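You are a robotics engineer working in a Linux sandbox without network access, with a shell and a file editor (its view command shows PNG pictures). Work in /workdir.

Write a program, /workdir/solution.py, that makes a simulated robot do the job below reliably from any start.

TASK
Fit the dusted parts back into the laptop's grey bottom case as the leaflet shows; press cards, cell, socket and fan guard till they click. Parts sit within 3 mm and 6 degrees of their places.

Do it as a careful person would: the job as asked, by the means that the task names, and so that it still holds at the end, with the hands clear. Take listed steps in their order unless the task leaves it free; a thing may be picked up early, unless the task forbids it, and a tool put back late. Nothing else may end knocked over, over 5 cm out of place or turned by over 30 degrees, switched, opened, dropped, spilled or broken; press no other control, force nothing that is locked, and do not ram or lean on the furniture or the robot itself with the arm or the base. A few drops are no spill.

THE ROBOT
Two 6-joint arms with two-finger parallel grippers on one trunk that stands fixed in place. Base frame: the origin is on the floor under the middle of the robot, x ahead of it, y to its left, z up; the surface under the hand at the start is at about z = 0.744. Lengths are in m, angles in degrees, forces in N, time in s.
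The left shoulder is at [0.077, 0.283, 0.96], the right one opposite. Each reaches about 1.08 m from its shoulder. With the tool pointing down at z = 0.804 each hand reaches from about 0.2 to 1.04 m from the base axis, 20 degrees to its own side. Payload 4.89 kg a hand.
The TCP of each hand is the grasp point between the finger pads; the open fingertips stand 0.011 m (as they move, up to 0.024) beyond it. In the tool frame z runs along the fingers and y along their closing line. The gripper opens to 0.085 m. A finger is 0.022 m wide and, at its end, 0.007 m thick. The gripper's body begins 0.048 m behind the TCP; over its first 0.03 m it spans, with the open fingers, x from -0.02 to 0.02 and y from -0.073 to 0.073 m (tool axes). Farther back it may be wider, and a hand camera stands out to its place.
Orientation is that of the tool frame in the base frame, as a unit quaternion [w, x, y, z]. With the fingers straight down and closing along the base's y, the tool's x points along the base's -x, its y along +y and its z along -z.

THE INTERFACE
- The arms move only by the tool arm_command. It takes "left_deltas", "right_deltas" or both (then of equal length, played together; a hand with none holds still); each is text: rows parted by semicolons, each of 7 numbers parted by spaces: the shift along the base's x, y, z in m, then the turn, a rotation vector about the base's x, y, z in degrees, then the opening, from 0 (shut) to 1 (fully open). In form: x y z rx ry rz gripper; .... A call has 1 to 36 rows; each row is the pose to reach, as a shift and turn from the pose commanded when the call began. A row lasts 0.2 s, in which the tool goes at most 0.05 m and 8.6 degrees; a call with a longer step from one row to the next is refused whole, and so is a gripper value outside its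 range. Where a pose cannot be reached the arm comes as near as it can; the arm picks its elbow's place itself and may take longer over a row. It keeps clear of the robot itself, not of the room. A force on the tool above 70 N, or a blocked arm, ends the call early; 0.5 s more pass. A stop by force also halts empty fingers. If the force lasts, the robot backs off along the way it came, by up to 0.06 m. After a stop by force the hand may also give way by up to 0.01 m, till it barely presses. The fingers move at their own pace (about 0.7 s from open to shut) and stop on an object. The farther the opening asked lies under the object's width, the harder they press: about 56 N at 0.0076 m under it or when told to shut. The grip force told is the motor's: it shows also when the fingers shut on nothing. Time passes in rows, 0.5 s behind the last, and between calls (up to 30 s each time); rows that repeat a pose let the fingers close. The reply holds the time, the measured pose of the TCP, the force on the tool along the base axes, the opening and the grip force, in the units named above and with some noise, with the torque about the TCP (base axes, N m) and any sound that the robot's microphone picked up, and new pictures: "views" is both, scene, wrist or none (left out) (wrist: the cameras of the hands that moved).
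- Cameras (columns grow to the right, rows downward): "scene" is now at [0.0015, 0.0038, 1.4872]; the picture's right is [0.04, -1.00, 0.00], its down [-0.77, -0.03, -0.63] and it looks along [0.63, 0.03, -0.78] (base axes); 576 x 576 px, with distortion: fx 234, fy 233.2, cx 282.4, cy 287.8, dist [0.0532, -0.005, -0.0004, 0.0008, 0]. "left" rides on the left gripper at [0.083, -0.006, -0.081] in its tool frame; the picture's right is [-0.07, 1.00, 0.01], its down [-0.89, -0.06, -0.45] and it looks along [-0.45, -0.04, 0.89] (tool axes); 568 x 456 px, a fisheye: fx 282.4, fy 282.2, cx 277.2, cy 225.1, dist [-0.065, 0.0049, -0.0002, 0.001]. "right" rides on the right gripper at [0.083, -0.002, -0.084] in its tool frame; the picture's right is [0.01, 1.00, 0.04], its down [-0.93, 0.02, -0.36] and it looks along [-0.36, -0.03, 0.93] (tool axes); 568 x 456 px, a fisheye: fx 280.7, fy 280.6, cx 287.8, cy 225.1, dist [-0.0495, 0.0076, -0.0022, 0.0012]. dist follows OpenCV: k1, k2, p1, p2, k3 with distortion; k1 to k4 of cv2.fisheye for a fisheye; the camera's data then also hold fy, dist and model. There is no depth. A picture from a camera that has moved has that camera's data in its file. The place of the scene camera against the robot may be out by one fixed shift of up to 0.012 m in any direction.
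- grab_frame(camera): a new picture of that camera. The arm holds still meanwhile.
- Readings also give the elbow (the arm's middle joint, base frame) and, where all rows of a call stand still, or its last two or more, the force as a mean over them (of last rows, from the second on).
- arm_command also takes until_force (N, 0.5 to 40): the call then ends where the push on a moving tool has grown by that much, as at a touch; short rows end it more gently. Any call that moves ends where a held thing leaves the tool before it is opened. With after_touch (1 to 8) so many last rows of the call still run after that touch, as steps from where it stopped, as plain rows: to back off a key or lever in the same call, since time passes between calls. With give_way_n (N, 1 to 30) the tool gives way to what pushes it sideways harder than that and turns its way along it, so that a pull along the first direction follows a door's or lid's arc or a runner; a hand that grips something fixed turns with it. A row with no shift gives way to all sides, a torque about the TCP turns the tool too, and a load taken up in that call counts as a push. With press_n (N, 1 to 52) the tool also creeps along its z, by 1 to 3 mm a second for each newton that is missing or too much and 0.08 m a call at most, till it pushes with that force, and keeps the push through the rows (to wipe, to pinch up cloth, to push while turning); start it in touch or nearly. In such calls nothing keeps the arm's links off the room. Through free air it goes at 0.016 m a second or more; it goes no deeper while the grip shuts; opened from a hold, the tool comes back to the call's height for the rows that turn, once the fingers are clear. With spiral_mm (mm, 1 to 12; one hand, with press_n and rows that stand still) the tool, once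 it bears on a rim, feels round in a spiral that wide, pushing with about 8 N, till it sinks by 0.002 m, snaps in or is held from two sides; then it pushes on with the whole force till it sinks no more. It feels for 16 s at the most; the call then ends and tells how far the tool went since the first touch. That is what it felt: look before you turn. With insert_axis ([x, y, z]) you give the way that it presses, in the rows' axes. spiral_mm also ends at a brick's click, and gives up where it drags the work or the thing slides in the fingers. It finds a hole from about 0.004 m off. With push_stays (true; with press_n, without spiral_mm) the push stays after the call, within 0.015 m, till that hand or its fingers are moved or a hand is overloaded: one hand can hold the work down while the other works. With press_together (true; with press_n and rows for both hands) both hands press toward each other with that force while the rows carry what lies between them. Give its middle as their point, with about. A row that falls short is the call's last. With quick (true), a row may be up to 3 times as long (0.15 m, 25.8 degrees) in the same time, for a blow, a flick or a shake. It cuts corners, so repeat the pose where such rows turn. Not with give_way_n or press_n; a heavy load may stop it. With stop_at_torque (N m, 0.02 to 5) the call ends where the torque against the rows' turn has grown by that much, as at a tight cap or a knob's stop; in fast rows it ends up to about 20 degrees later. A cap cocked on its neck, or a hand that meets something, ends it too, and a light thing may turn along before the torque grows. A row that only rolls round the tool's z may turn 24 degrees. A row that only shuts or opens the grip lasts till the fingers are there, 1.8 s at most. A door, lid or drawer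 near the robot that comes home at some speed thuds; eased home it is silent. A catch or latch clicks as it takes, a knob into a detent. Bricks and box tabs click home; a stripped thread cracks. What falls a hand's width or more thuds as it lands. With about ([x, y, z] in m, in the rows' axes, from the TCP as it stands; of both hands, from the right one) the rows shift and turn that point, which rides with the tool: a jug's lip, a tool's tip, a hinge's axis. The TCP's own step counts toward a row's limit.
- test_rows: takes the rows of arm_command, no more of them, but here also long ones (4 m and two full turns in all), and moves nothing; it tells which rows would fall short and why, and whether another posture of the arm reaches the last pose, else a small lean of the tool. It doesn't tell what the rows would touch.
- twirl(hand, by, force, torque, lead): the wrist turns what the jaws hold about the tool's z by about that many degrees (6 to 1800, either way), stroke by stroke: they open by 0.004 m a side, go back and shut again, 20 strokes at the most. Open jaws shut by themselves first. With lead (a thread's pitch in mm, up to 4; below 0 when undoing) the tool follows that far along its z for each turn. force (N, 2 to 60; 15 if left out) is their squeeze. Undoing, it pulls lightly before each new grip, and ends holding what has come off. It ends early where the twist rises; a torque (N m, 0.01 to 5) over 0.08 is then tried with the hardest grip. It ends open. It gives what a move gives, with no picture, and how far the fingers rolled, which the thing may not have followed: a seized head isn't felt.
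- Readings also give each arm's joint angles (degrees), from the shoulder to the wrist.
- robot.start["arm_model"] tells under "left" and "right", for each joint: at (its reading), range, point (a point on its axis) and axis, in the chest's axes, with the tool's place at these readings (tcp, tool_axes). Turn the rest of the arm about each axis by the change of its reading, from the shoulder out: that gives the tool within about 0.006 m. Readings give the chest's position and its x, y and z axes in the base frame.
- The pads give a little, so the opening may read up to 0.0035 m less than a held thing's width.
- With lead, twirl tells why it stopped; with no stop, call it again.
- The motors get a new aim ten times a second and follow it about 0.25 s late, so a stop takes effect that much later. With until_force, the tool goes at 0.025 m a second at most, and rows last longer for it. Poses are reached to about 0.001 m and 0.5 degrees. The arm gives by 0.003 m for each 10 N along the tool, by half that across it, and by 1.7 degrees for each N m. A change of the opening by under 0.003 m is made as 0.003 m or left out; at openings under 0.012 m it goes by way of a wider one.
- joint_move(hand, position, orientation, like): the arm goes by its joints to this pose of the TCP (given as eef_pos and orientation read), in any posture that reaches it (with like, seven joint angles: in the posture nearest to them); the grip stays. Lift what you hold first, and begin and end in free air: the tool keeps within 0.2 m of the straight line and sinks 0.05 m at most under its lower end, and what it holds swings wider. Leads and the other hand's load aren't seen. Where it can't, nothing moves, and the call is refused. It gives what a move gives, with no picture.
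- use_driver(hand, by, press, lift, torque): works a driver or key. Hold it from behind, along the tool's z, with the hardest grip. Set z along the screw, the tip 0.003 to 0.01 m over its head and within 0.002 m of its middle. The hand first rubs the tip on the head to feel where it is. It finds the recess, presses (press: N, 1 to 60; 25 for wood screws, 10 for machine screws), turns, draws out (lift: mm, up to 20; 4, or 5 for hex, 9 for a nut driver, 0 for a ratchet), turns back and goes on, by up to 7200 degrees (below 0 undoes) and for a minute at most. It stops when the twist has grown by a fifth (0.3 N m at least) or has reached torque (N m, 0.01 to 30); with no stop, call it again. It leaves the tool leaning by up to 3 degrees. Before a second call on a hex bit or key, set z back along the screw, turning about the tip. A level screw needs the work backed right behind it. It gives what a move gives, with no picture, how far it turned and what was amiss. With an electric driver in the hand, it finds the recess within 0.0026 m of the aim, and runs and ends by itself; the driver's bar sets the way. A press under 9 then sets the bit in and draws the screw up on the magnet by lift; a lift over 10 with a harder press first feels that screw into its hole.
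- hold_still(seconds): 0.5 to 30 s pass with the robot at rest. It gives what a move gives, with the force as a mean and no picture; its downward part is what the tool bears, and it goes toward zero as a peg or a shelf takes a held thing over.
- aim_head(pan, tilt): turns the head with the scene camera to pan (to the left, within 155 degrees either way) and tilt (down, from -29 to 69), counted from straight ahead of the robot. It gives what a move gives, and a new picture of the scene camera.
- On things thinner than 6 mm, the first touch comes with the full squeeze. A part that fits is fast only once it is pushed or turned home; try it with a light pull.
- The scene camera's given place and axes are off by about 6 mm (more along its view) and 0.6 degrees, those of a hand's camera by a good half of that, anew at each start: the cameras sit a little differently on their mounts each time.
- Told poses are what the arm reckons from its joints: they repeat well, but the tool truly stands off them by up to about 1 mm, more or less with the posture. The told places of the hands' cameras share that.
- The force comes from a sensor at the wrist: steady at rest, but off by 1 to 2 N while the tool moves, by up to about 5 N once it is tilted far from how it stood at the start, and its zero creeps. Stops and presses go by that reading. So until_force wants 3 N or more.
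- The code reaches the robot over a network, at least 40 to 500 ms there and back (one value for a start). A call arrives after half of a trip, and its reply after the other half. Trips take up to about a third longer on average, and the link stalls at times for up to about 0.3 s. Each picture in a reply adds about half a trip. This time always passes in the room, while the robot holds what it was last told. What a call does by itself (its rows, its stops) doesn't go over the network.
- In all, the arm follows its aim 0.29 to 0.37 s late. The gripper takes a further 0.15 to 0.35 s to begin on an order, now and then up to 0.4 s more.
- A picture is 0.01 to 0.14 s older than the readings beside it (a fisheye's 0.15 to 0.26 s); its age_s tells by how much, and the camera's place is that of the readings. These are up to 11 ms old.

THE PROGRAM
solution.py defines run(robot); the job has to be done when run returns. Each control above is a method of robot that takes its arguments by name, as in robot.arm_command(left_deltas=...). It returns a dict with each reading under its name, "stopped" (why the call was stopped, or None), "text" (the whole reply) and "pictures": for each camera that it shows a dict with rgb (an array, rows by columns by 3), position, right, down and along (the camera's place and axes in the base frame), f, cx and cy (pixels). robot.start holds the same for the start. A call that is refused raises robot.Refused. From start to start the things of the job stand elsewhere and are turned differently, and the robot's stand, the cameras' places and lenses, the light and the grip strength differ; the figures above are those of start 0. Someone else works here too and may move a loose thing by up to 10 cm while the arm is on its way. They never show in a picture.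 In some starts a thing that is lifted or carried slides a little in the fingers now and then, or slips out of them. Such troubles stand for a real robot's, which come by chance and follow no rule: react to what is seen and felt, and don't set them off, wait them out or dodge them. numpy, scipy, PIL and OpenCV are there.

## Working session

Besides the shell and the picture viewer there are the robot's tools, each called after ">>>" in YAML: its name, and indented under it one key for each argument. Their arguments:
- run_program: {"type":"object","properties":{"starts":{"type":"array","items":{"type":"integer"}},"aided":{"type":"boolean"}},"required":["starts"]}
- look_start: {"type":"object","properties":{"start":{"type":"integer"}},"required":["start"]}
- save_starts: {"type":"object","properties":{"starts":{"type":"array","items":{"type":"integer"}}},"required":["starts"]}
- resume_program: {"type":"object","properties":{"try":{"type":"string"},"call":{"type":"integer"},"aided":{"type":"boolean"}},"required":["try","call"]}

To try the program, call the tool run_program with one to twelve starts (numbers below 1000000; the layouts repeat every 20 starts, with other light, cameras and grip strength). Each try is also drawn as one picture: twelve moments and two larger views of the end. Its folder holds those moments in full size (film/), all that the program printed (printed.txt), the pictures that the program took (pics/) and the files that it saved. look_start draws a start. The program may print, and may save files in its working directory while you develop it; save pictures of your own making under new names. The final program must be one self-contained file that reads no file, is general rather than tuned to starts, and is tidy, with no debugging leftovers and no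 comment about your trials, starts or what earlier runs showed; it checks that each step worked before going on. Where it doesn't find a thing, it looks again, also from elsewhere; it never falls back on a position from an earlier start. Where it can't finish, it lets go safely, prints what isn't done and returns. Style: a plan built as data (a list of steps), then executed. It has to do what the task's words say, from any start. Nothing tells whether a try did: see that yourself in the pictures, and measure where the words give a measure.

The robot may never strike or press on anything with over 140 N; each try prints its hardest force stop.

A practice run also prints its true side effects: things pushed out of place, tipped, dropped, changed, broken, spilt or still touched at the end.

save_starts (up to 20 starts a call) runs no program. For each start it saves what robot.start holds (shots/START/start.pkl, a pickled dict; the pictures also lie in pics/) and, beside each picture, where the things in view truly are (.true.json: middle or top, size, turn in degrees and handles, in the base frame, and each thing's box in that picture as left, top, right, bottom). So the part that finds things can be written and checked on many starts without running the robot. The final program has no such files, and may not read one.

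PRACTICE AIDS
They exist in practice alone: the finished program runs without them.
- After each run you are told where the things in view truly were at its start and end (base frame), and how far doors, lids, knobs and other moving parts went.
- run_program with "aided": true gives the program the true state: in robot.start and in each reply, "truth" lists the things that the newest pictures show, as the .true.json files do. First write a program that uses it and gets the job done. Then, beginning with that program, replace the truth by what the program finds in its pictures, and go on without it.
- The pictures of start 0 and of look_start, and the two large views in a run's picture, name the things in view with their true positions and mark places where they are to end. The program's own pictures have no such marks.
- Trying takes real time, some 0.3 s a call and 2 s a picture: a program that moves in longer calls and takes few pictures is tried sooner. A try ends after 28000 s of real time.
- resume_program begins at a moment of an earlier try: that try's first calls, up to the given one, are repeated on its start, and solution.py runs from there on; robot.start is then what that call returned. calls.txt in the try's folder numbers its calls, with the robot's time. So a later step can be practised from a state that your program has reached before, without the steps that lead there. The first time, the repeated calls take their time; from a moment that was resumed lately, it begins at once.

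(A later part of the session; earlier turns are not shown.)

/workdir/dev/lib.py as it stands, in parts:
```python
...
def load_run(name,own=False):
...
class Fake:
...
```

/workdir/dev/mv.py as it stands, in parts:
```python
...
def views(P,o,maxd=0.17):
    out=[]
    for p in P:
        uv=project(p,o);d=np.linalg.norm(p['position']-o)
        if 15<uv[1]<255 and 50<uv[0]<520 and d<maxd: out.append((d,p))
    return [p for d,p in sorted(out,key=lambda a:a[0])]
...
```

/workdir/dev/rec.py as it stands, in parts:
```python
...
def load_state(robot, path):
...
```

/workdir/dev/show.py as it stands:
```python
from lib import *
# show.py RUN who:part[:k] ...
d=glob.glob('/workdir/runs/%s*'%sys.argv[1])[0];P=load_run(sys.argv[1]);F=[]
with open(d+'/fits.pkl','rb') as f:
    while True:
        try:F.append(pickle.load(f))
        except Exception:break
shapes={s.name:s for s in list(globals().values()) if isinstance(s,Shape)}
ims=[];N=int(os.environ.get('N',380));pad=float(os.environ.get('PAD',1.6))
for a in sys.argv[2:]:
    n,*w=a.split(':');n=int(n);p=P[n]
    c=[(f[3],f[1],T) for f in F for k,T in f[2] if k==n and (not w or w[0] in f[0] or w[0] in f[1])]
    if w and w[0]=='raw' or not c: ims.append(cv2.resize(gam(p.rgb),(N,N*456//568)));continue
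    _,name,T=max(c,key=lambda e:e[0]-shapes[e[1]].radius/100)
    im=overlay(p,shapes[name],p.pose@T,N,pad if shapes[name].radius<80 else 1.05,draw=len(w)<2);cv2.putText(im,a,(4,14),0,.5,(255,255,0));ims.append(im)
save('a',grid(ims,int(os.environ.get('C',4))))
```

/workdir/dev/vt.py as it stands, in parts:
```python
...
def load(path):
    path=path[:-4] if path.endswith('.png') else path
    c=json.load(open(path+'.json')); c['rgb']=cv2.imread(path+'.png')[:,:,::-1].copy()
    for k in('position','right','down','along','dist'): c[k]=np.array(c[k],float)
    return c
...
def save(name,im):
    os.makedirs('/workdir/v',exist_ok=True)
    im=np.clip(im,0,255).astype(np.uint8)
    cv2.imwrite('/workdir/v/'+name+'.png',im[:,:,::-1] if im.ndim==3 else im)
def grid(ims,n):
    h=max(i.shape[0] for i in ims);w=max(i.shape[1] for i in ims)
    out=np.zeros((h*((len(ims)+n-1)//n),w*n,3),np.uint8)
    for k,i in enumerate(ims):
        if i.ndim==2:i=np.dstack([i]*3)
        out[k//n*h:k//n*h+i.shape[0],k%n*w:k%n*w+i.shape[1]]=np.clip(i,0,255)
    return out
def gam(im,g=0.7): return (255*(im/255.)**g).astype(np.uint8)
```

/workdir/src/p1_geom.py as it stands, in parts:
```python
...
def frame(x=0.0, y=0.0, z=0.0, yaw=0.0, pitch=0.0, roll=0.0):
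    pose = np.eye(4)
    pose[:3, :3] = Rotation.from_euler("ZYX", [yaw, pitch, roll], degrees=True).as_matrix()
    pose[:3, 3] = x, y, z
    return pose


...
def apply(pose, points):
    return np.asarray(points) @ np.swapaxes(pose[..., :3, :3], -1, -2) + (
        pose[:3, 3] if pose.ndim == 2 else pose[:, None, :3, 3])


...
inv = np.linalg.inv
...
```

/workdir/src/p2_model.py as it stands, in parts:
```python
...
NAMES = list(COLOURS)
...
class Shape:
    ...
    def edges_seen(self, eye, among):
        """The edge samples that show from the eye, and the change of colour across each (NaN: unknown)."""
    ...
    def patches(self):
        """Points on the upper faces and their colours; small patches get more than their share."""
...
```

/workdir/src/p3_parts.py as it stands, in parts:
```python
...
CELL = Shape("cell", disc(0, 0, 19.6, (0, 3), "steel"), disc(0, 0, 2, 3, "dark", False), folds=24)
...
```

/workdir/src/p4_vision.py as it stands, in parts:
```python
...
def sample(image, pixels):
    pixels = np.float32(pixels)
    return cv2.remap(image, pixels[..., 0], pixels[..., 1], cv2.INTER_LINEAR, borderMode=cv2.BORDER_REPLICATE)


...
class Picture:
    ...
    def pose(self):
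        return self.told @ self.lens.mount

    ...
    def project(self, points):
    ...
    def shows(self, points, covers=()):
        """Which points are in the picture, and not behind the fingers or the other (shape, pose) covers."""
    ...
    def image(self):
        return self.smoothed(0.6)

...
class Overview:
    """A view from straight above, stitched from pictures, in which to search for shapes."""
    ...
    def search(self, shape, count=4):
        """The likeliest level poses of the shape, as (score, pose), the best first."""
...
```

```bash
cd /workdir/runs/016_start4; cat > ../../dev/lg.py <<'E'
import sys,re,glob
d=glob.glob('/workdir/runs/%s*'%sys.argv[1])[0]
blocks=open(d+'/log.txt').read().split(' STATE')
for b in blocks:
    m=re.search(r'FIT_PART (.*) (True|False)',b);name=m.group(1) if m else 'x'
    if len(sys.argv)>2 and not any(a in name for a in sys.argv[2:]): continue
    seen=0
    for l in b.split('\n')[1:]:
        if not l.strip() or ('mv' in l and '{}' in l and 'stopped' not in l and 'sound' not in l): continue
        if 'measure' in l:
            seen+=1
            if seen>1: print('    alt',l[l.index(' e '):]);continue
        else: seen=0
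        l=re.sub(r' \| [-\d. ]+F',' F',l);l=re.sub(r'(-?\d+\.\d)\d(?![\d])',r'\1',l) if 'mv' in l or 'MISFIT' in l else l
        l=re.sub(r'moved (.*) score',lambda m:' '.join('%.1f'%float(v) for v in m.group(1).split())+' s',l)
        print(re.sub(r' +',' ',re.sub(r"[{}']|mv t\d+ . | z \d+\.\d|pics ",'',l).replace('until_force:','uf').replace('opening:','op').replace(name+' ','' if 'CHOOSE' not in l else name+' ')))
E
python ../../dev/lg.py 016 | grep -v alt
```

```text
 measure [0, 1] at [899.9 247.5 762. ] yaw 140.1 tilt 7.2 e 0.21 c 0.51
 CHOOSE mainboard left across 90 at (-32, -30, 12.4) lean 0 twist -180 turn 0
 fit pick [2, 3] -0.0 -0.3 0.2 0.3 -0.1 -0.0 s 0.77 n 798
 uf 4 err 0.2 -0.0 -0.0 F [ 0.5 -0.6 0.7] w 36.3 g 0 
 op 21.0 err 0.2 -0.0 0.0 F [ 0.4 -0.4 0.8] w 26.1 g 19 
 fit aim [4, 5] -0.1 -0.5 -0.5 0.1 -0.2 0.1 s 0.73 n 630
 fit seat case [4, 5] -0.5 -0.2 0.2 0.0 -0.0 -0.1 s 0.62 n 182
 uf 4 err -0.0 -0.1 2.7 F [ 0.1 -0.6 0.3] w 26.1 g 19 STOP 
 op 30 err 0.0 0.0 0.1 F [ 0.1 -0.5 0.3] w 30.4 g 0 
 fit seat case [6, 7] 0.1 -0.7 -0.7 0.0 0.0 -0.1 s 0.59 n 748
 fit misfit [6, 7] 0.1 0.8 0.8 -0.0 -0.0 0.1 s 0.68 n 934
 MISFIT 0.1 0.7 0.8 -0.0 -0.0 0.1
 FIT_PART True t=157
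 measure [8, 9] at [606. 157.4 760.8] yaw 91.3 tilt 0.5 e 0.75 c 0.75
 CHOOSE processor left across 0 at (0, 0, 3) lean 0 twist -90 turn 0
 fit pick [10, 11] -0.1 -0.3 -0.3 -0.2 0.3 0.1 s 0.75 n 279
 uf 4 err -0.4 0.2 -0.5 F [0.1 0.2 0.1] w 45.2 g 0 
 op 30.0 err -0.4 0.1 -0.4 F [0.2 0.1 0.4] w 34.7 g 19 
 fit aim [12, 13] 0.6 -0.1 0.2 -1.1 0.4 -0.5 s 0.71 n 116
 fit seat mainboard [12, 13] 0.3 0.1 0.2 -0.0 -0.0 0.1 s 0.70 n 729
 uf 4 err 0.1 -0.0 8.2 F [ 0.2 -0.5 1.3] w 34.7 g 19 STOP 
 uf 4 err -0.0 0.2 7.7 F [0.1 0.3 0.9] w 34.7 g 20 STOP 
 uf 4 err -0.3 -0.2 8.1 F [ 0.4 -0.2 0.6] w 34.7 g 19 STOP 
 uf 4 err 0.2 0.1 8.2 F [ 0.8 -0.4 1.6] w 34.7 g 18 STOP 
 uf 4 err -0.1 -0.3 8.1 F [0.6 0.1 0.6] w 34.7 g 19 STOP 
 op 39 err 0.0 0.0 0.1 F [0.2 0.1 0.2] w 38.9 g 0 
 fit seat mainboard [14, 15] -0.4 1.5 -0.0 -0.0 0.0 -0.0 s 0.70 n 961
 fit misfit [14, 15] 0.5 -0.1 0.3 0.1 -0.3 -0.2 s 0.61 n 279
 MISFIT 0.4 -0.0 0.3 0.1 -0.3 -0.1
 FIT_PART True t=214
 measure [16, 17] at [621.9 400.7 753.2] yaw 17.0 tilt 0.3 e 0.76 c 0.46
 CHOOSE fan left across 90 at (0, 0, 9.5) lean 0 twist -180 turn 0
 fit pick [20, 21] -0.0 -0.3 0.2 -0.1 -0.0 -0.0 s 0.74 n 402
 uf 4 err -0.2 0.2 -0.6 F [0.4 0. 0.7] w 64.4 g 0 
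 op 49.0 err -0.3 0.2 -0.7 F [0.2 0.2 0.7] w 54.1 g 19 
 fit aim [22, 23] 0.7 -0.5 -0.1 0.6 -1.0 -0.5 s 0.59 n 220
 fit seat case [22, 23] -0.3 -0.9 -0.6 0.1 0.0 -0.1 s 0.52 n 503
 uf 4 err 0.6 -0.0 5.1 F [ 0.5 -0.2 1. ] w 54.1 g 19 STOP 
 uf 4 err -0.0 -0.2 5.5 F [-0.5 -1.2 1.2] w 54.1 g 19 STOP 
 uf 4 err 0.1 0.4 8.8 F [ 0.8 -0.4 0.9] w 54.1 g 20 STOP 
 uf 4 err -0.8 0.5 9.7 F [-0.1 0. 1.1] w 54.1 g 20 STOP 
 uf 4 err -0.1 0.1 5.0 F [-0.4 0.8 1. ] w 54.1 g 20 STOP 
 op 58 err 0.2 -0.7 0.1 F [-0.2 0.1 0.3] w 58.1 g 0 
 fit seat case [24, 25] -0.2 0.1 0.1 0.1 0.1 0.0 s 0.52 n 578
 fit misfit [24, 25] 0.6 0.1 1.4 0.2 0.0 0.4 s 0.75 n 402
 MISFIT 0.5 0.1 1.4 0.2 0.0 0.3
 FIT_PART True t=287
 measure [26, 27] at [624.6 292. 760.5] yaw 98.9 tilt 0.3 e 0.80 c 0.90
 CHOOSE fan guard left across 90 at (0, 0, 5) lean 0 twist 0 turn 180
 fit pick [28, 29] -0.3 0.3 0.4 -0.4 -0.1 -0.0 s 0.87 n 264
 uf 4 err -0.1 -0.2 0.6 F [ 0. -0.2 0.8] w 68.0 g 0 
 op 53.0 err -0.0 -0.2 0.6 F [ 0.6 -0.1 1. ] w 58.1 g 20 
 fit aim [30, 31] 0.2 -0.1 0.0 -0.1 0.0 -0.1 s 0.58 n 122
 fit seat case [30, 31] 0.3 1.0 0.8 -0.0 0.0 0.1 s 0.63 n 517
 uf 4 err 0.5 -0.4 5.6 F [0.1 0.2 1.4] w 58.1 g 19 STOP 
 uf 4 err -0.2 0.1 5.6 F [ 0.1 -0.4 1.3] w 58.1 g 20 STOP 
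 uf 4 err 0.2 -0.2 5.5 F [0.5 0.3 1.6] w 58.1 g 20 STOP 
 uf 4 err -0.0 -0.0 5.7 F [-0.3 0. 1. ] w 58.1 g 20 STOP 
 uf 4 err 0.2 -0.1 7.6 F [-0.1 0.1 0.6] w 58.1 g 20 STOP 
 op 62 err 0.0 0.0 0.1 F [0. 0.1 0.5] w 62.4 g 0 
 fit seat case [32, 33] 0.1 -0.8 -0.2 0.0 0.0 -0.0 s 0.61 n 637
 fit misfit [32, 33] 0.2 0.7 2.7 -0.2 -0.7 -0.0 s 0.90 n 264
 MISFIT 0.2 0.6 2.6 -0.2 -0.6 -0.0
 uf 4 err 0.0 0.3 5.4 F [ 0.5 -0.1 1.5] w 38.0 g 0 STOP 
 press_n: 8 err 0.1 0.0 -1.6 F [1.4 0.2 7.4] w 38.3 g 1 heard: snap
 press_n: 15 err 0.1 -0.1 -0.2 F [-0.8 1. 14.8] w 38.9 g 2 
 press_n: 25 err 0.6 -0.3 0.2 F [-2.9 1.6 25.2] w 35.6 g 6 
 press_n: 35 err 0.3 -0.1 -0.3 F [-5.2 2.3 34.5] w 36.0 g 7 
 press_n: 50 err 0.6 0.2 -0.4 F [-7.9 3.4 48.8] w 37.3 g 11 
 fit seat case [34, 35] 0.1 1.1 0.3 -0.0 -0.0 0.0 s 0.65 n 462
 fit misfit [34, 35] 0.6 0.6 1.1 -0.3 -0.7 -0.1 s 0.92 n 264
 MISFIT 0.5 0.6 1.0 -0.3 -0.6 -0.0
 FIT_PART True t=371
 measure [36, 37] at [695.4 355.8 752.6] yaw -87.5 tilt 0.6 e 0.68 c 0.67
 CHOOSE heat pipe left across 90 at (46.4, -1, 9.8) lean 0 twist 0 turn 0
 fit pick [38, 39] 0.4 0.2 -0.5 -0.6 -0.7 -0.1 s 0.71 n 231
 uf 4 err 5.7 0.6 -1.4 F [ 0.7 -0.3 3.4] w 73.3 g 1 STOP 
 op 57.0 err -2.1 -0.4 5.7 F [-11.6 -0.5 15.9] w 60.7 g 13 
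 fit aim [40, 41] -0.1 0.0 -0.3 -1.5 -0.9 -0.1 s 0.21 n 214
 TROUBLE place it has shifted in the fingers
 op 67.8 err -0.9 -0.1 -1.5 F [-0.1 -0.6 0.2] w 68.3 g 0 
 measure [42, 43] at [694.9 354.8 752.9] yaw -82.3 tilt 0.5 e 0.67 c 0.67
 CHOOSE heat pipe left across 90 at (46.4, -1, 9.8) lean 0 twist 0 turn 0
 fit pick [44, 45] -0.3 0.1 0.5 -0.1 -0.4 0.1 s 0.63 n 236
 uf 4 err 0.0 0.2 2.5 F [ 0.2 -0.4 0.7] w 72.3 g 0 STOP 
 TROUBLE pick something is in the fingers way
 op 82.3 err 0.0 0.0 0.1 F [ 0. -0.1 0. ] w 82.5 g 0 
 FIT_PART False t=427
 measure [46, 47] at [611. 77.2 760.9] yaw 101.1 tilt 0.1 e 0.79 c 0.64
 CHOOSE memory card right across 0 at (0, 0, 2) lean 0 twist -90 turn 0
 fit pick [48, 49] -0.9 0.2 0.5 0.1 -0.0 0.1 s 0.76 n 434
 uf 4 err -0.2 -0.3 0.3 F [-0.8 -0.5 1.2] w 78.5 g 0 
 op 63.0 err -0.2 -0.6 0.6 F [-0.3 -1.3 1.5] w 67.7 g 19 
 fit aim [50, 51] -0.5 -0.5 0.1 -0.4 0.3 -0.1 s 0.57 n 206
 fit seat mainboard [50, 51] 0.4 -0.4 -0.3 -0.0 -0.1 -0.1 s 0.64 n 554
 uf 4 err -0.1 -0.4 7.6 F [-0.4 -0.7 1.3] w 67.7 g 19 STOP 
 uf 4 err 0.1 -0.1 7.5 F [-0.4 -1.4 1.9] w 67.7 g 19 STOP 
 uf 4 err -0.5 0.5 7.4 F [-0.4 -1.1 1.1] w 67.7 g 19 STOP 
 uf 4 err 0.0 0.0 7.7 F [ 0.5 -0.9 1.3] w 67.7 g 20 STOP 
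 uf 4 err 0.0 -0.1 7.4 F [-0.2 0. 1.8] w 67.7 g 19 STOP 
 op 72 err 0.0 0.0 0.1 F [-0.2 0. 1.1] w 72.9 g 0 
 fit seat mainboard [52, 53] 0.9 0.0 0.2 -0.0 -0.0 -0.1 s 0.65 n 649
 fit misfit [52, 53] 0.1 0.0 1.6 -0.9 -0.2 -0.2 s 0.77 n 434
 MISFIT 0.0 0.0 1.6 -0.9 -0.1 -0.2
 uf 4 err 0.7 0.1 4.5 F [ 0.1 -0.6 1.8] w 0.0 g 30 STOP 
 press_n: 8 err 0.3 0.2 -0.5 F [-0.6 -0.9 7.1] w 0.0 g 29 
 press_n: 15 err -0.3 -0.1 -1.3 F [-3.6 -2.2 14.6] w 0.0 g 30 heard: snap
 press_n: 25 err 0.0 0.0 -0.5 F [-3.1 -1.1 24.4] w 0.0 g 30 
 press_n: 35 err 0.1 0.0 0.1 F [-6.1 -1.9 36.2] w 0.0 g 29 
 press_n: 50 err 0.0 0.1 -0.2 F [-10.2 -3.8 51.5] w 0.0 g 30 
 fit seat mainboard [54, 55] -0.1 0.1 -0.2 -0.0 -0.0 -0.1 s 0.68 n 607
 fit misfit [54, 55] -0.2 0.1 0.4 -1.0 -0.0 -0.1 s 0.76 n 434
 MISFIT -0.2 0.1 0.3 -0.9 -0.0 -0.1
 FIT_PART True t=514
 measure [56, 57] at [621.2 -24.4 761.7] yaw 88.0 tilt 0.3 e 0.76 c 0.62
 CHOOSE memory card right across 0 at (0, 0, 2) lean 0 twist -90 turn 0
 fit pick [58, 59] -0.1 0.1 -0.4 0.3 -0.3 -0.0 s 0.70 n 396
 uf 4 err -0.3 -0.0 -9.0 F [-0.6 -1.5 3.3] w 78.5 g 1 STOP 
 op 63.0 err 0.3 0.8 3.6 F [-2.9 -0.9 11.9] w 67.7 g 19 
 fit aim [60, 61] 0.6 -0.6 0.1 -2.4 0.1 -0.3 s 0.57 n 173
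 fit seat mainboard [60, 61] -0.2 -0.1 -0.0 -0.0 -0.0 0.0 s 0.70 n 690
 uf 4 err 0.3 -0.3 13.2 F [ 0.5 -0.6 1.4] w 67.7 g 19 STOP 
 uf 4 err -0.4 -0.2 13.0 F [-0.2 -0.7 2.2] w 67.7 g 18 STOP 
 uf 4 err 0.5 0.0 13.2 F [ 1.1 -1. 2.4] w 67.7 g 19 STOP 
 uf 4 err -0.3 0.0 13.2 F [ 0.5 -1.6 1.5] w 67.7 g 19 STOP 
 uf 4 err 0.3 -0.2 13.4 F [ 0.1 -0.2 1. ] w 67.7 g 19 STOP 
 op 72 err 0.0 0.1 0.0 F [ 0. -0.2 -0.4] w 72.3 g 0 
 fit seat mainboard [62, 63] -0.2 -0.5 -0.1 -0.0 -0.0 0.2 s 0.71 n 732
 fit misfit [62, 63] 0.2 0.1 1.5 -0.8 -0.2 1.8 s 0.78 n 434
 MISFIT 0.2 0.0 1.4 -0.7 -0.2 1.7
 uf 4 err -0.9 0.6 5.1 F [-0.4 -0.7 2.3] w 0.0 g 30 STOP 
 press_n: 8 err 0.4 0.3 -0.5 F [-2.1 -1.3 8.3] w 0.0 g 30 
 press_n: 15 err -0.2 -0.1 -1.5 F [-2.8 -0.3 13.5] w 0.0 g 30 heard: snap
 press_n: 25 err 0.5 0.2 -0.7 F [-4.5 -3. 23.9] w 0.0 g 30 
 press_n: 35 err 0.1 0.0 -0.2 F [-7.2 -2.2 34.2] w 0.0 g 30 
 press_n: 50 err 0.1 0.1 -0.2 F [-11.7 -4.3 50.5] w 0.0 g 30 
 fit seat mainboard [64, 65] -1.3 1.0 0.1 -0.0 -0.0 -0.1 s 0.74 n 596
 fit misfit [64, 65] -0.2 0.1 0.4 -0.8 -0.0 0.7 s 0.75 n 434
 MISFIT -0.2 0.1 0.4 -0.7 -0.0 0.6
 FIT_PART True t=594
 measure [66, 67] at [ 770.1 -352.2 761.8] yaw -24.1 tilt 8.3 e 0.31 c 0.79
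 CHOOSE cell right across 90 at (0, 0, 3) lean 0 twist 0 turn 150
 fit pick [80, 81] 0.8 0.3 1.1 -0.6 0.7 -0.1 s 0.82 n 92
 uf 4 err -1.0 -0.1 -6.0 F [-1.1 -1. 2.8] w 30.4 g 1 STOP 
 op 15.0 err -0.1 -0.1 0.1 F [-0.9 -1.7 3.9] w 20.1 g 19 
 fit aim [82, 83] -0.5 -0.4 0.0 0.6 0.9 0.0 s 0.57 n 34
 fit seat mainboard [82, 83] -0.2 0.1 0.1 -0.0 -0.0 0.0 s 0.70 n 448
 uf 4 err -0.1 0.1 12.0 F [ 0.1 -1. 1. ] w 20.1 g 20 STOP 
 uf 4 err -0.4 -0.0 12.0 F [-0.1 -0.4 1.4] w 20.1 g 20 STOP 
 uf 4 err 0.5 0.0 12.0 F [ 0.2 -0.1 2.1] w 20.1 g 20 STOP 
 uf 4 err -0.1 0.0 12.0 F [-0.3 -0.6 1.8] w 20.1 g 19 STOP 
 uf 4 err -0.0 -0.2 11.8 F [-0.1 -0.9 2. ] w 20.1 g 19 STOP 
 op 24 err 0.0 0.0 0.0 F [ 0.1 -0.7 0.9] w 24.4 g 0 
 fit seat mainboard [84, 85] -0.1 0.2 -0.1 0.0 0.0 -0.1 s 0.70 n 454
 fit misfit [84, 85] 1.5 -1.3 1.0 -1.1 -1.3 -0.1 s 0.96 n 92
 MISFIT 1.5 -1.2 0.9 -1.1 -1.3 -0.0
 uf 4 err 0.0 0.3 3.9 F [-0.1 -1.4 1.4] w 0.0 g 30 STOP 
 press_n: 8 err 0.1 0.2 -0.3 F [-0.2 -1.6 8.4] w 0.0 g 30 
 press_n: 15 err 0.0 -0.1 -1.0 F [-2.2 -1. 14.1] w 0.0 g 30 heard: snap
 press_n: 25 err 0.0 0.0 -0.2 F [-4.8 -1.6 25. ] w 0.0 g 30 
 press_n: 35 err 0.0 0.0 -0.1 F [-7.7 -2.9 35.4] w 0.0 g 30 
 press_n: 50 err 0.1 0.1 -0.2 F [-11.6 -4.3 49.1] w 0.0 g 30 
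 fit seat mainboard [86, 87] 0.5 -1.6 0.3 0.0 -0.0 -0.5 s 0.69 n 390
 fit misfit [86, 87] -0.0 -0.0 -0.1 -0.9 -2.7 0.1 s 0.89 n 92
 MISFIT -0.0 -0.0 -0.1 -0.8 -2.6 0.1
 FIT_PART True t=734
 measure [88, 89] at [ 618.8 -165.9 761.5] yaw 89.9 tilt 0.2 e 0.75 c 0.84
 CHOOSE flash card right across 0 at (0, 0, 2) lean 0 twist -90 turn 0
 fit pick [90, 91] 0.1 -0.1 0.1 -0.5 0.2 0.1 s 0.73 n 236
 uf 4 err -0.5 -0.8 -6.7 F [-1.7 -1.7 5. ] w 32.3 g 0 STOP 
 op 17.0 err 0.1 1.6 0.6 F [-0.8 3.9 6.3] w 22.1 g 19 
 fit aim [92, 93] 0.7 0.4 -0.0 -0.4 0.6 -0.7 s 0.71 n 106
 fit seat mainboard [92, 93] 0.3 -0.1 -0.6 -0.0 -0.0 0.0 s 0.65 n 693
 uf 4 err 0.0 0.1 9.1 F [ 0.4 -1.2 1.2] w 21.5 g 19 STOP 
 uf 4 err 0.0 0.0 9.3 F [0.2 0.1 0.9] w 21.5 g 19 STOP 
 uf 4 err -0.1 -0.2 9.3 F [ 0.7 -0.4 1.5] w 21.5 g 19 STOP 
 uf 4 err 0.0 -0.0 9.4 F [-0.1 -0.7 1.4] w 21.5 g 19 STOP 
 uf 4 err 0.3 -0.2 9.5 F [ 0. -0.6 0.8] w 21.5 g 19 STOP 
 op 26 err 0.0 0.0 0.0 F [-0.3 -0.9 0.5] w 25.7 g 0 
 fit seat mainboard [94, 95] -0.3 -0.2 0.1 0.0 -0.0 0.1 s 0.68 n 690
 fit misfit [94, 95] -0.3 0.1 1.9 -0.6 -0.1 1.2 s 0.62 n 286
 MISFIT -0.3 0.1 1.9 -0.6 -0.1 1.2
 uf 4 err 0.0 0.5 4.3 F [ 0.4 -0.6 1.9] w 0.0 g 30 STOP 
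 press_n: 8 err 0.3 0.0 -0.2 F [-1.1 -1.6 8.2] w 0.0 g 30 
 press_n: 15 err -0.2 -0.2 -1.1 F [-3.3 -2.3 15.7] w 0.0 g 30 heard: snap
 press_n: 25 err 0.0 0.0 -0.1 F [-3.3 -2.8 24.4] w 0.0 g 30 
 press_n: 35 err 0.2 0.1 -0.1 F [-6.4 -4. 35. ] w 0.0 g 30 
 press_n: 50 err 0.2 0.0 -0.2 F [-10.2 -5.5 49.8] w 0.0 g 31 
 fit seat mainboard [96, 97] -0.0 0.7 -0.1 -0.0 -0.0 0.0 s 0.69 n 560
 fit misfit [96, 97] -0.1 0.1 0.5 -0.6 0.3 1.0 s 0.67 n 286
 MISFIT -0.1 0.0 0.4 -0.6 0.2 0.9
 FIT_PART True t=814
 measure [98, 99] at [ 620.6 -102.2 761.3] yaw -107.4 tilt 0.4 e 0.83 c 0.77
 CHOOSE wireless card right across 0 at (0, 0, 2) lean 0 twist -90 turn 0
 fit pick [100, 101] 0.1 -0.2 0.0 -0.5 -0.3 -0.1 s 0.79 n 269
 uf 4 err -1.3 -0.2 -7.0 F [-0.6 -1.8 2.5] w 40.3 g 0 STOP 
 op 25.0 err 0.3 0.2 1.2 F [-1.2 -1.4 5. ] w 30.0 g 19 
 fit aim [102, 103] 0.6 0.2 0.1 0.8 -0.4 -1.6 s 0.79 n 99
 fit seat mainboard [102, 103] 0.1 0.1 0.5 -0.0 -0.0 -0.1 s 0.72 n 621
 uf 4 err 0.7 -0.2 13.8 F [-0.2 -0.4 3. ] w 30.0 g 19 STOP 
 uf 4 err -0.4 -0.1 13.6 F [ 0.2 -0.5 2.4] w 30.0 g 19 STOP 
 uf 4 err -0.2 0.7 13.6 F [ 0.2 -0.9 2.5] w 30.0 g 19 STOP 
 uf 4 err -0.2 -0.1 13.6 F [ 0. -1. 2.] w 30.0 g 19 STOP 
 uf 4 err -0.0 -0.1 13.7 F [-0.1 -0.3 1.9] w 30.0 g 20 STOP 
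 op 34 err 0.0 0.0 0.0 F [ 0. -0.7 0.5] w 34.0 g 0 
 fit seat mainboard [104, 105] 1.2 0.3 0.0 0.0 -0.0 0.1 s 0.73 n 599
 fit misfit [104, 105] 0.1 0.4 1.3 -1.2 0.7 2.3 s 0.76 n 296
 MISFIT 0.1 0.4 1.2 -1.1 0.7 2.3
 uf 4 err 0.4 -0.1 4.3 F [ 0. -0.9 2.2] w 0.0 g 30 STOP 
 press_n: 8 err 0.1 0.2 -0.3 F [-0.9 -1.4 8. ] w 0.0 g 30 
 press_n: 15 err 0.0 0.0 -0.2 F [-3.4 -0.7 14.6] w 0.0 g 30 
 press_n: 25 err 0.1 -0.1 -1.2 F [-6. -4.3 25.1] w 0.0 g 30 heard: snap
 press_n: 35 err 0.0 0.0 -0.1 F [-9. -5.7 35.3] w 0.0 g 30 
 press_n: 50 err 0.1 0.1 -0.2 F [-13.2 -6.3 50.4] w 0.0 g 30 
 fit seat mainboard [106, 107] -0.3 -1.3 0.2 0.0 -0.0 -0.0 s 0.51 n 551
 fit misfit [106, 107] -0.7 -0.2 -0.3 -1.0 0.4 1.7 s 0.54 n 296
 MISFIT -0.6 -0.2 -0.3 -0.9 0.4 1.7
 FIT_PART True t=895
 measure [108, 109] at [ 635. -250.7 753.3] yaw 133.7 tilt 2.6 e 0.84 c 0.92
 CHOOSE socket right across 0 at (0, 0, 12) lean 0 twist -90 turn 0
 fit pick [110, 111] 0.1 0.3 -0.0 0.7 -0.7 -0.2 s 0.77 n 120
 uf 4 err -0.1 -0.5 -6.4 F [-1.2 -0.1 2.6] w 28.1 g 0 STOP 
 op 13.0 err -0.9 -0.3 0.4 F [ 0.6 -0.4 2.8] w 18.2 g 20 
 fit aim [112, 113] 0.0 -0.3 0.0 0.4 0.2 0.0 s 0.40 n 24
 TROUBLE place it has shifted in the fingers
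 op 28.2 err -1.4 -0.0 -0.8 F [-0.6 0.1 0.1] w 28.1 g 0 
 measure [114, 115] at [ 666.7 -183.5 746. ] yaw 1.4 tilt 1.5 e 0.69 c 0.55
 CHOOSE socket right across 90 at (0, 0, 12) lean 0 twist 0 turn 0
 fit pick [116, 117] 2.1 1.1 0.0 -0.1 0.3 0.2 s 0.31 n 120
 TROUBLE pick it has been moved
 op 34.1 err -0.9 -0.2 -1.3 F [ 0.3 -1.3 0.4] w 34.0 g 0 
 FIT_PART False t=952
 measure [118, 119] at [ 781.7 -361.6 760.9] yaw 100.0 tilt 0.4 e 0.79 c 0.87
 CHOOSE port board right across 90 at (9, 0, 9.1) lean 0 twist 0 turn 0
 fit pick [120, 121] 0.0 -0.0 0.2 0.2 0.3 0.0 s 0.80 n 351
 uf 4 err -0.9 -0.3 -0.4 F [-0.3 -0.7 0.6] w 45.9 g 0 
 op 31.0 err -0.8 -0.3 -0.2 F [-1.1 -1.2 3.7] w 36.0 g 19 
 fit aim [122, 123] 0.4 0.6 0.2 -0.2 -1.4 -0.0 s 0.72 n 204
 fit seat case [122, 123] 2.0 -0.1 -1.1 0.0 0.0 0.4 s 0.53 n 414
 uf 4 err -0.0 -0.9 9.9 F [ 0.8 -1.1 0.9] w 36.0 g 19 STOP 
 uf 4 err -0.8 1.0 11.4 F [-0.2 -0.4 0.8] w 36.0 g 19 STOP 
 uf 4 err 0.6 0.0 11.1 F [-0.1 -0.9 0.3] w 36.0 g 20 STOP 
 uf 4 err -0.2 -0.8 11.0 F [ 0.1 -0.6 1.5] w 36.0 g 20 STOP 
 uf 4 err 0.2 -0.4 5.2 F [ 1.3 -1.7 0.7] w 36.0 g 19 STOP 
 op 40 err 0.0 1.0 0.2 F [ 0.2 -0.7 0.6] w 39.9 g 0 
 fit seat case [124, 125] 2.1 0.0 -0.3 -0.0 0.0 -0.0 s 0.60 n 391
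 fit misfit [124, 125] -0.6 0.1 2.0 -0.0 0.1 -0.3 s 0.73 n 360
 MISFIT -0.6 0.0 1.9 -0.0 0.0 -0.2
 FIT_PART True t=1010
 measure [126, 127] at [ 773.2 -271.2 757. ] yaw 95.9 tilt 0.1 e 0.84 c 0.91
 CHOOSE disk right across 0 at (0, 0, 18.8) lean 0 twist -90 turn 0
 fit pick [128, 129] -0.1 -0.0 -0.0 0.4 -0.1 0.0 s 0.78 n 291
 uf 4 err -0.6 0.5 0.1 F [ 0.2 -1.2 0.3] w 13.9 g 0 
 op -1.0 err -0.6 0.4 0.2 F [ 0. -1.2 0.2] w 4.0 g 36 
 fit aim [130, 131] 0.5 -0.3 0.1 -0.9 -1.1 0.2 s 0.88 n 162
 fit seat case [130, 131] 0.1 0.7 0.6 -0.0 -0.1 -0.0 s 0.66 n 302
 uf 4 err -0.2 0.7 4.5 F [-0.5 -1. 1.1] w 4.0 g 36 STOP 
 uf 4 err -0.4 0.4 4.2 F [ 0.4 -0.8 0.8] w 4.0 g 36 STOP 
 op 8 err 0.0 -0.1 0.0 F [ 0.3 -1.1 0.6] w 7.9 g 0 
 fit seat case [132, 133] -0.4 0.3 0.6 0.0 -0.1 0.0 s 0.74 n 362
 fit misfit [132, 133] 0.5 0.0 0.2 -0.4 0.2 -0.3 s 0.85 n 336
 MISFIT 0.4 0.0 0.2 -0.4 0.1 -0.2
 FIT_PART True t=1060
 measure [134, 135] at [ 886.1 -298.2 753.1] yaw 88.1 tilt 0.1 e 0.82 c 0.79
 CHOOSE battery right across 90 at (0, 0, 11.5) lean 0 twist 0 turn 0
 fit pick [136, 137] 0.2 0.1 0.1 0.1 0.1 -0.1 s 0.76 n 230
 uf 4 err 0.2 -0.3 0.1 F [ 0.5 -0.6 1. ] w 63.7 g 0 
 op 49.0 err -0.1 -0.3 0.2 F [-1.1 0.1 1.6] w 54.1 g 24 
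 fit aim [138, 139] 0.2 0.1 0.6 0.2 -0.7 -0.0 s 0.86 n 212
 fit seat case [138, 139] 0.5 0.2 1.2 0.0 -0.1 -0.0 s 0.67 n 466
 uf 4 err 0.1 0.0 3.4 F [-0.4 -0.5 -1.1] w 54.1 g 24 STOP 
 op 58 err -0.1 0.0 0.0 F [ 0.1 -0.8 0.6] w 58.1 g 0 
 fit seat case [140, 141] -0.4 -0.4 -0.4 -0.0 0.0 -0.1 s 0.64 n 598
 fit misfit [140, 141] 0.8 0.2 1.2 -0.8 -1.0 -0.1 s 0.83 n 249
 MISFIT 0.8 0.2 1.2 -0.8 -1.0 -0.0
 FIT_PART True t=1113
 measure [142, 143] at [ 668.6 -195. 754.6] yaw -89.3 tilt 0.7 e 0.82 c 0.92
 CHOOSE speaker right across 0 at (0, 0, 10) lean 0 twist 90 turn 0
 fit pick [144, 145] 0.2 0.3 -1.1 0.3 -0.0 -0.1 s 0.71 n 348
 uf 4 err -0.6 -0.3 0.6 F [ 0.8 -0.6 0.6] w 66.0 g 0 
 op 51.0 err -0.6 -0.3 0.7 F [ 0.5 -0.6 1.1] w 56.1 g 17 
 fit aim [146, 147] 0.4 0.3 0.1 -1.3 0.3 0.3 s 0.49 n 172
 fit seat case [146, 147] -0.0 0.7 -0.8 -0.0 0.1 0.0 s 0.73 n 223
 uf 4 err -0.2 -0.7 4.3 F [-0.1 -0.7 1.4] w 56.1 g 18 STOP 
 op 60 err 0.0 0.0 0.0 F [-0.2 -0.9 0.8] w 60.4 g 0 
 fit seat case [148, 149] -0.9 0.9 -1.8 0.1 -0.1 -0.0 s 0.66 n 298
 fit misfit [148, 149] 1.7 -1.7 3.8 1.5 -0.1 -0.1 s 0.69 n 348
 MISFIT 1.7 -1.6 3.8 1.4 -0.1 -0.0
 FIT_PART True t=1156
 measure [150, 151] at [ 630.1 -344.5 753.6] yaw -84.8 tilt 1.0 e 0.82 c 0.90
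 CHOOSE speaker right across 0 at (0, 0, 10) lean 0 twist -90 turn 0
 fit pick [152, 153] -0.0 0.1 0.6 -0.4 -0.1 0.1 s 0.77 n 348
 uf 4 err 0.1 -0.2 0.2 F [ 0.1 -0.2 0.7] w 66.3 g 0 
 op 51.0 err 0.2 -0.2 0.3 F [ 0.2 -0.2 0.3] w 56.1 g 19 
 fit aim [154, 155] 0.3 0.5 -0.1 -2.1 0.3 -0.2 s 0.58 n 194
 fit seat case [154, 155] -0.7 0.0 -0.1 -0.0 0.1 0.1 s 0.56 n 332
 uf 4 err 0.3 -0.0 11.2 F [ 0.2 -1. 1.1] w 56.1 g 19 STOP 
 uf 4 err -0.4 0.0 10.9 F [ 0.5 -1.1 0.3] w 56.1 g 19 STOP 
 uf 4 err 0.3 -0.7 10.2 F [ 0.2 -1.2 0.7] w 56.1 g 19 STOP 
 uf 4 err -0.4 0.7 11.7 F [-0.2 -0.6 0.3] w 56.1 g 19 STOP 
 uf 4 err 0.6 0.2 11.0 F [ 0.4 -0.9 1.1] w 56.1 g 19 STOP 
 op 60 err 0.0 0.0 0.0 F [ 0.8 -1. 0.3] w 60.1 g 0 
 fit seat case [156, 157] 0.1 -1.8 -0.8 0.0 0.0 -0.1 s 0.56 n 380
 fit misfit [156, 157] 1.0 0.1 7.0 5.2 -0.1 0.1 s 0.60 n 348
 MISFIT 0.9 0.0 6.9 5.2 -0.0 0.0
 FIT_PART True t=1221
```

```bash
cd /workdir/dev; cat > full.py <<'E'
from lib import *
# full.py RUN n n ... : whole pictures with every fit drawn
d=glob.glob('/workdir/runs/%s*'%sys.argv[1])[0];P=load_run(sys.argv[1]);F=[]
with open(d+'/fits.pkl','rb') as f:
    while True:
        try:F.append(pickle.load(f))
        except Exception:break
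shapes={s.name:s for s in list(globals().values()) if isinstance(s,Shape)}
ims=[];Z=float(os.environ.get('Z',1.5))
for a in sys.argv[2:]:
    p=P[int(a)];im=cv2.resize(gam(p.rgb),None,fx=Z,fy=Z,interpolation=cv2.INTER_CUBIC)
    for f in F:
        for k,T in f[2]:
            if k!=p.n or os.environ.get('RAW'):continue
            sh=shapes[f[1]];T=p.pose@T;am=np.flatnonzero(p.shows(apply(T,sh.edge_points)))
            if not len(am):continue
            am=sh.edges_seen(apply(inv(T),p.eye),am)[0]
            for q in p.project(apply(T,sh.edge_points[am])): im[tuple(np.int32(np.round((q[::-1]+.5)*Z-.5)))]=(255,0,255)
    cv2.putText(im,a,(int(40*Z),int(Z*90)),0,.5,(255,255,0));ims.append(im[int(70*Z):,int(30*Z):-int(30*Z)])
save('a',grid(ims,int(os.environ.get('C',2))))
E
python full.py 016 123 125 113 157
```

```text
(no output)
```

View /workdir/v/a.png

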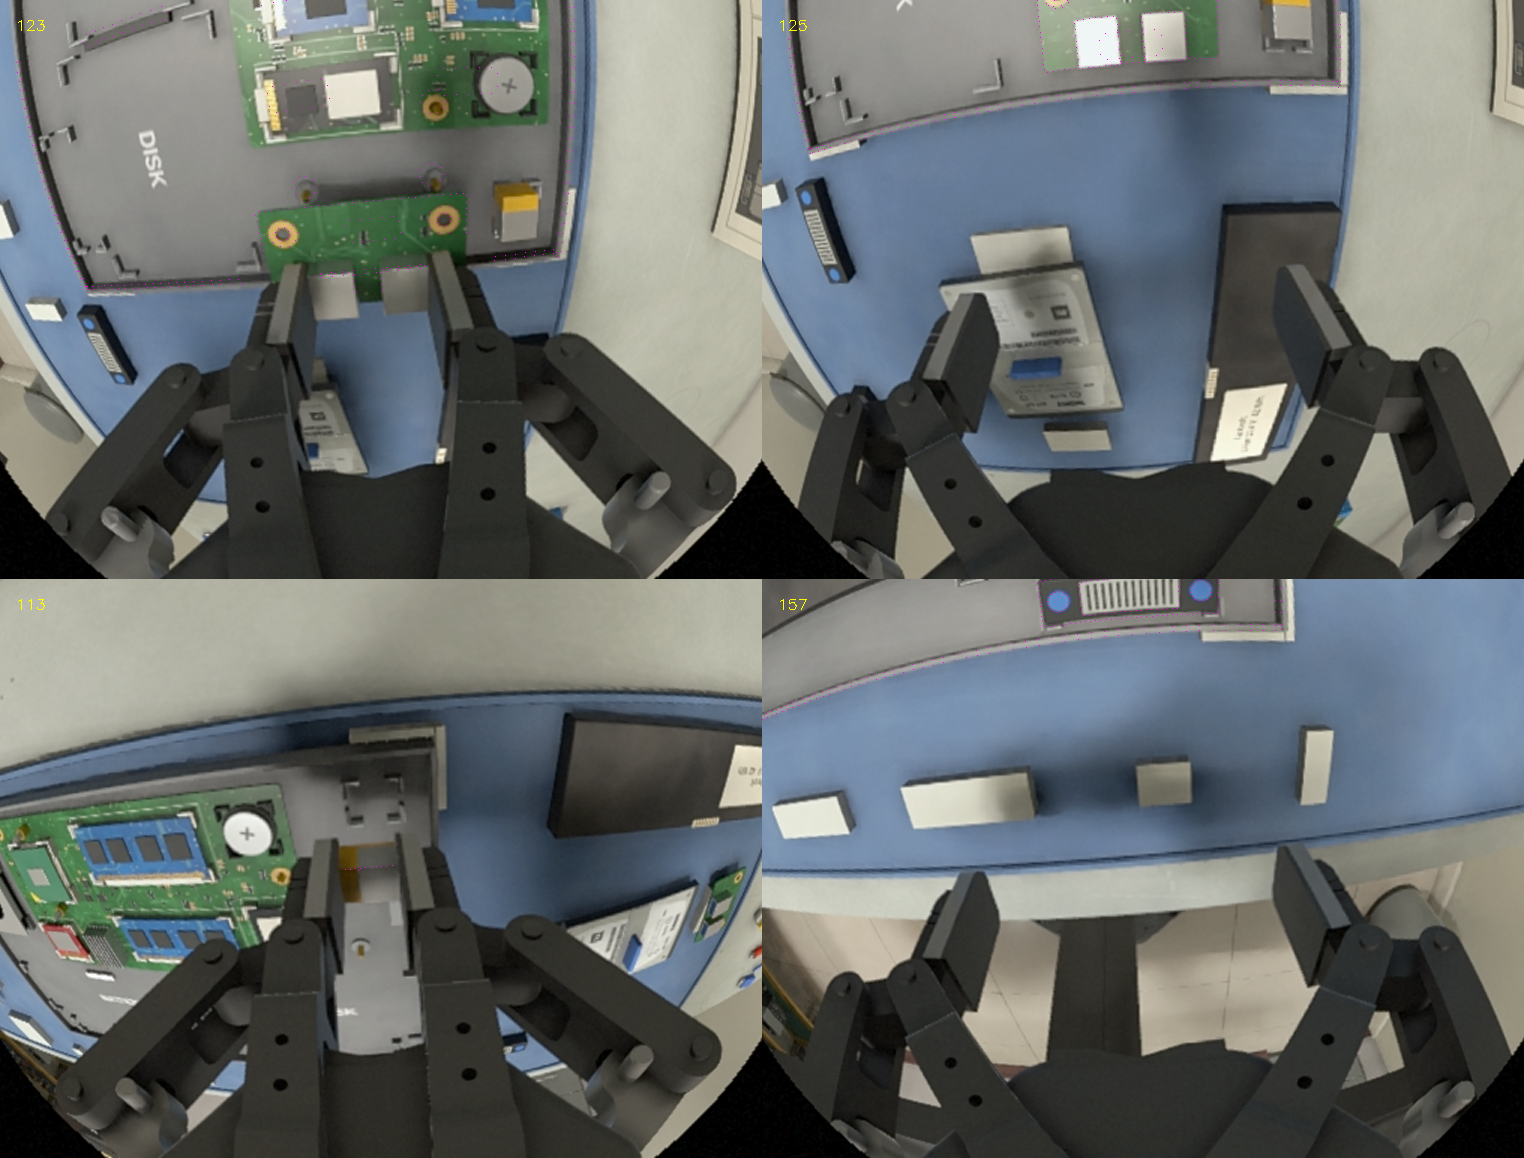

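```bash
cd /workdir/dev; N=500 C=3 PAD=1.2 python show.py 016 37 44 45 46:raw 141:case 149:case
```

```text
(no output)
```

View /workdir/v/a.png

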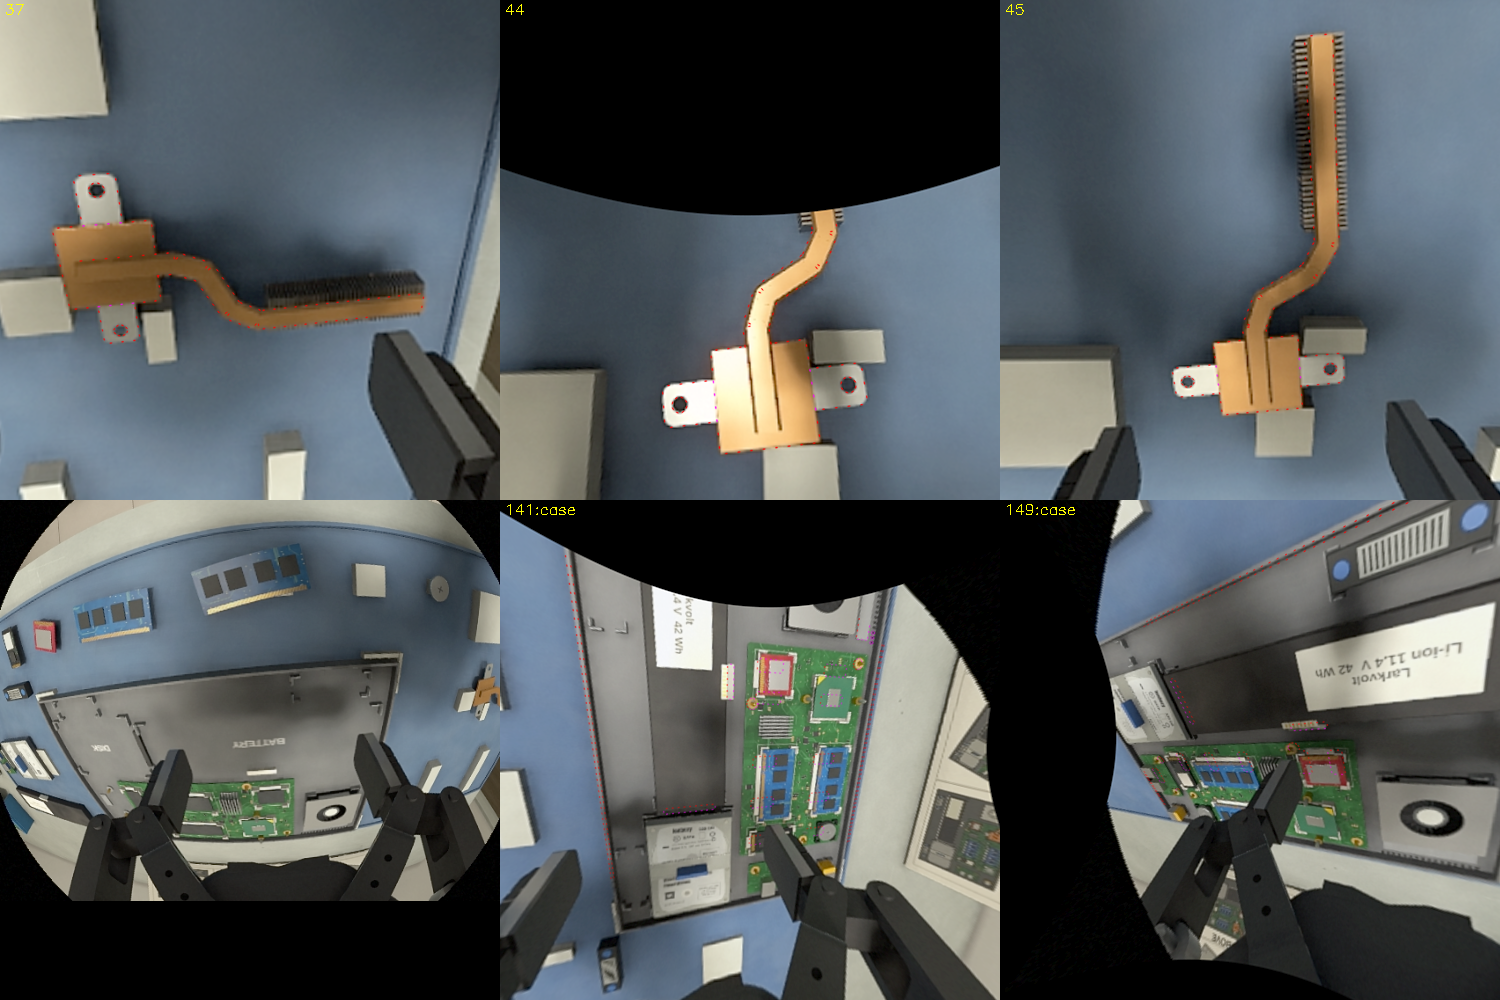

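```bash
cd /workdir/dev; cat > t9.py <<'E'
from lib import *
import re
L=[l for l in open('/workdir/runs/016_start4/log.txt') if ' mv ' in l]
def e(l): return np.array(re.search(r'err (.*) F',l).group(1).replace('|','').split(),float)
A=np.array([(e(a),e(b)) for a,b in zip(L,L[1:]) if '{}' in a and 'until' in b and abs(e(a)[:3]).max()<1.5])
print(len(A),'std before',A[:,0].std(0),'after',A[:,1].std(0),'diff',(A[:,1]-A[:,0]).std(0))
exec(open('rec.py').read())
job=load_state(Fake(4),'/workdir/runs/016_start4/state_6.pkl')
O=Overview(sum(job.views.values(), []), job.case @ frame(0, -40, 6), (1140, 570), 1.5)
print([(round(s,2),T[:2,3]) for s,T in O.search(CELL,6)])
save('a',grid([gam(np.clip(O.image[::-1],0,255)),O.colours[NAMES.index('tray')][::-1]*255],2))
# colour statistics from the good fits
P=load_run('016');F=[]
with open('/workdir/runs/016_start4/fits.pkl','rb') as f:
    while True:
        try:F.append(pickle.load(f))
        except Exception:break
shapes={s.name:s for s in list(globals().values()) if isinstance(s,Shape)};C={}
for who,name,v,sc in F:
    if who in('pick','misfit') and sc>.6:
        for k,T in v:
            p=P[k];sh=shapes[name];X=apply(p.pose@T,sh.patches[0]);c=sample(p.image,p.project(X)[None])[0];m=p.shows(X)
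            for n in set(sh.patches[1]):
                if (m&(sh.patches[1]==n)).any(): C.setdefault((NAMES[n],name),[]).append(np.median(c[m&(sh.patches[1]==n)],0))
for k in sorted(C): a=np.array(C[k]);print(k[0],k[1][:9],np.int32(np.median(a,0)),'%d-%d'%(a.mean(1).min(),a.mean(1).max()),end=' | ')
E
python t9.py
```

```text
71 std before [0.45 0.4  0.48 0.2  0.2  0.2 ] after [0.39 0.38 4.29 0.2  0.2  0.2 ] diff [0.29 0.33 4.23 0.1  0.08 0.06]
[(0.76, array([ 789.04, -349.44])), (0.76, array([ 610.87, -165.77])), (0.76, array([620.67, 400.29])), (0.76, array([ 766.64, -353.12])), (0.75, array([609.78, 215.37])), (0.66, array([ 632.87, -247.64]))]
black battery [35 33 30] 26-54 | black fan [9 8 8] 3-27 | black flash car [49 48 47] 21-69 | black memory ca [45 46 50] 9-62 | black speaker [27 28 26] 8-54 | blue disk [ 71 102 166] 35-152 | blue memory ca [ 54  78 118] 23-120 | blue speaker [32 55 98] 30-130 | copper heat pipe [167 115  60] 98-177 | dark disk [52 56 55] 39-78 | dark fan [29 29 28] 15-52 | dark mainboard [39 39 37] 30-62 | gold flash car [179 144  70] 89-221 | gold mainboard [105  89  56] 68-93 | gold memory ca [190 175 110] 51-233 | gold port boar [149 119  64] 84-146 | gold wireless  [215 216 171] 55-208 | green mainboard [50 71 47] 35-71 | green port boar [59 77 57] 40-88 | green processor [38 56 43] 24-105 | grey fan [48 48 47] 26-114 | grey speaker [81 82 77] 38-137 | light battery [181 164  97] 129-220 | light disk [165 167 159] 109-191 | light fan [135 135 124] 80-228 | red wireless  [100  47  47] 26-139 | steel cell [146 146 143] 54-254 | steel fan guard [126 124 119] 75-200 | steel heat pipe [217 219 220] 169-237 | steel port boar [154 151 143] 119-236 | steel processor [134 135 130] 60-229 | steel socket [140 140 136] 60-217 | steel wireless  [169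 172 174] 48-231 | white battery [197 192 176] 160-242 | white flash car [176 173 161] 65-213 | white mainboard [132 128 116] 101-197 | yellow processor [146 119  36] 82-171 | yellow socket [124  90  27] 29-131 | 
```

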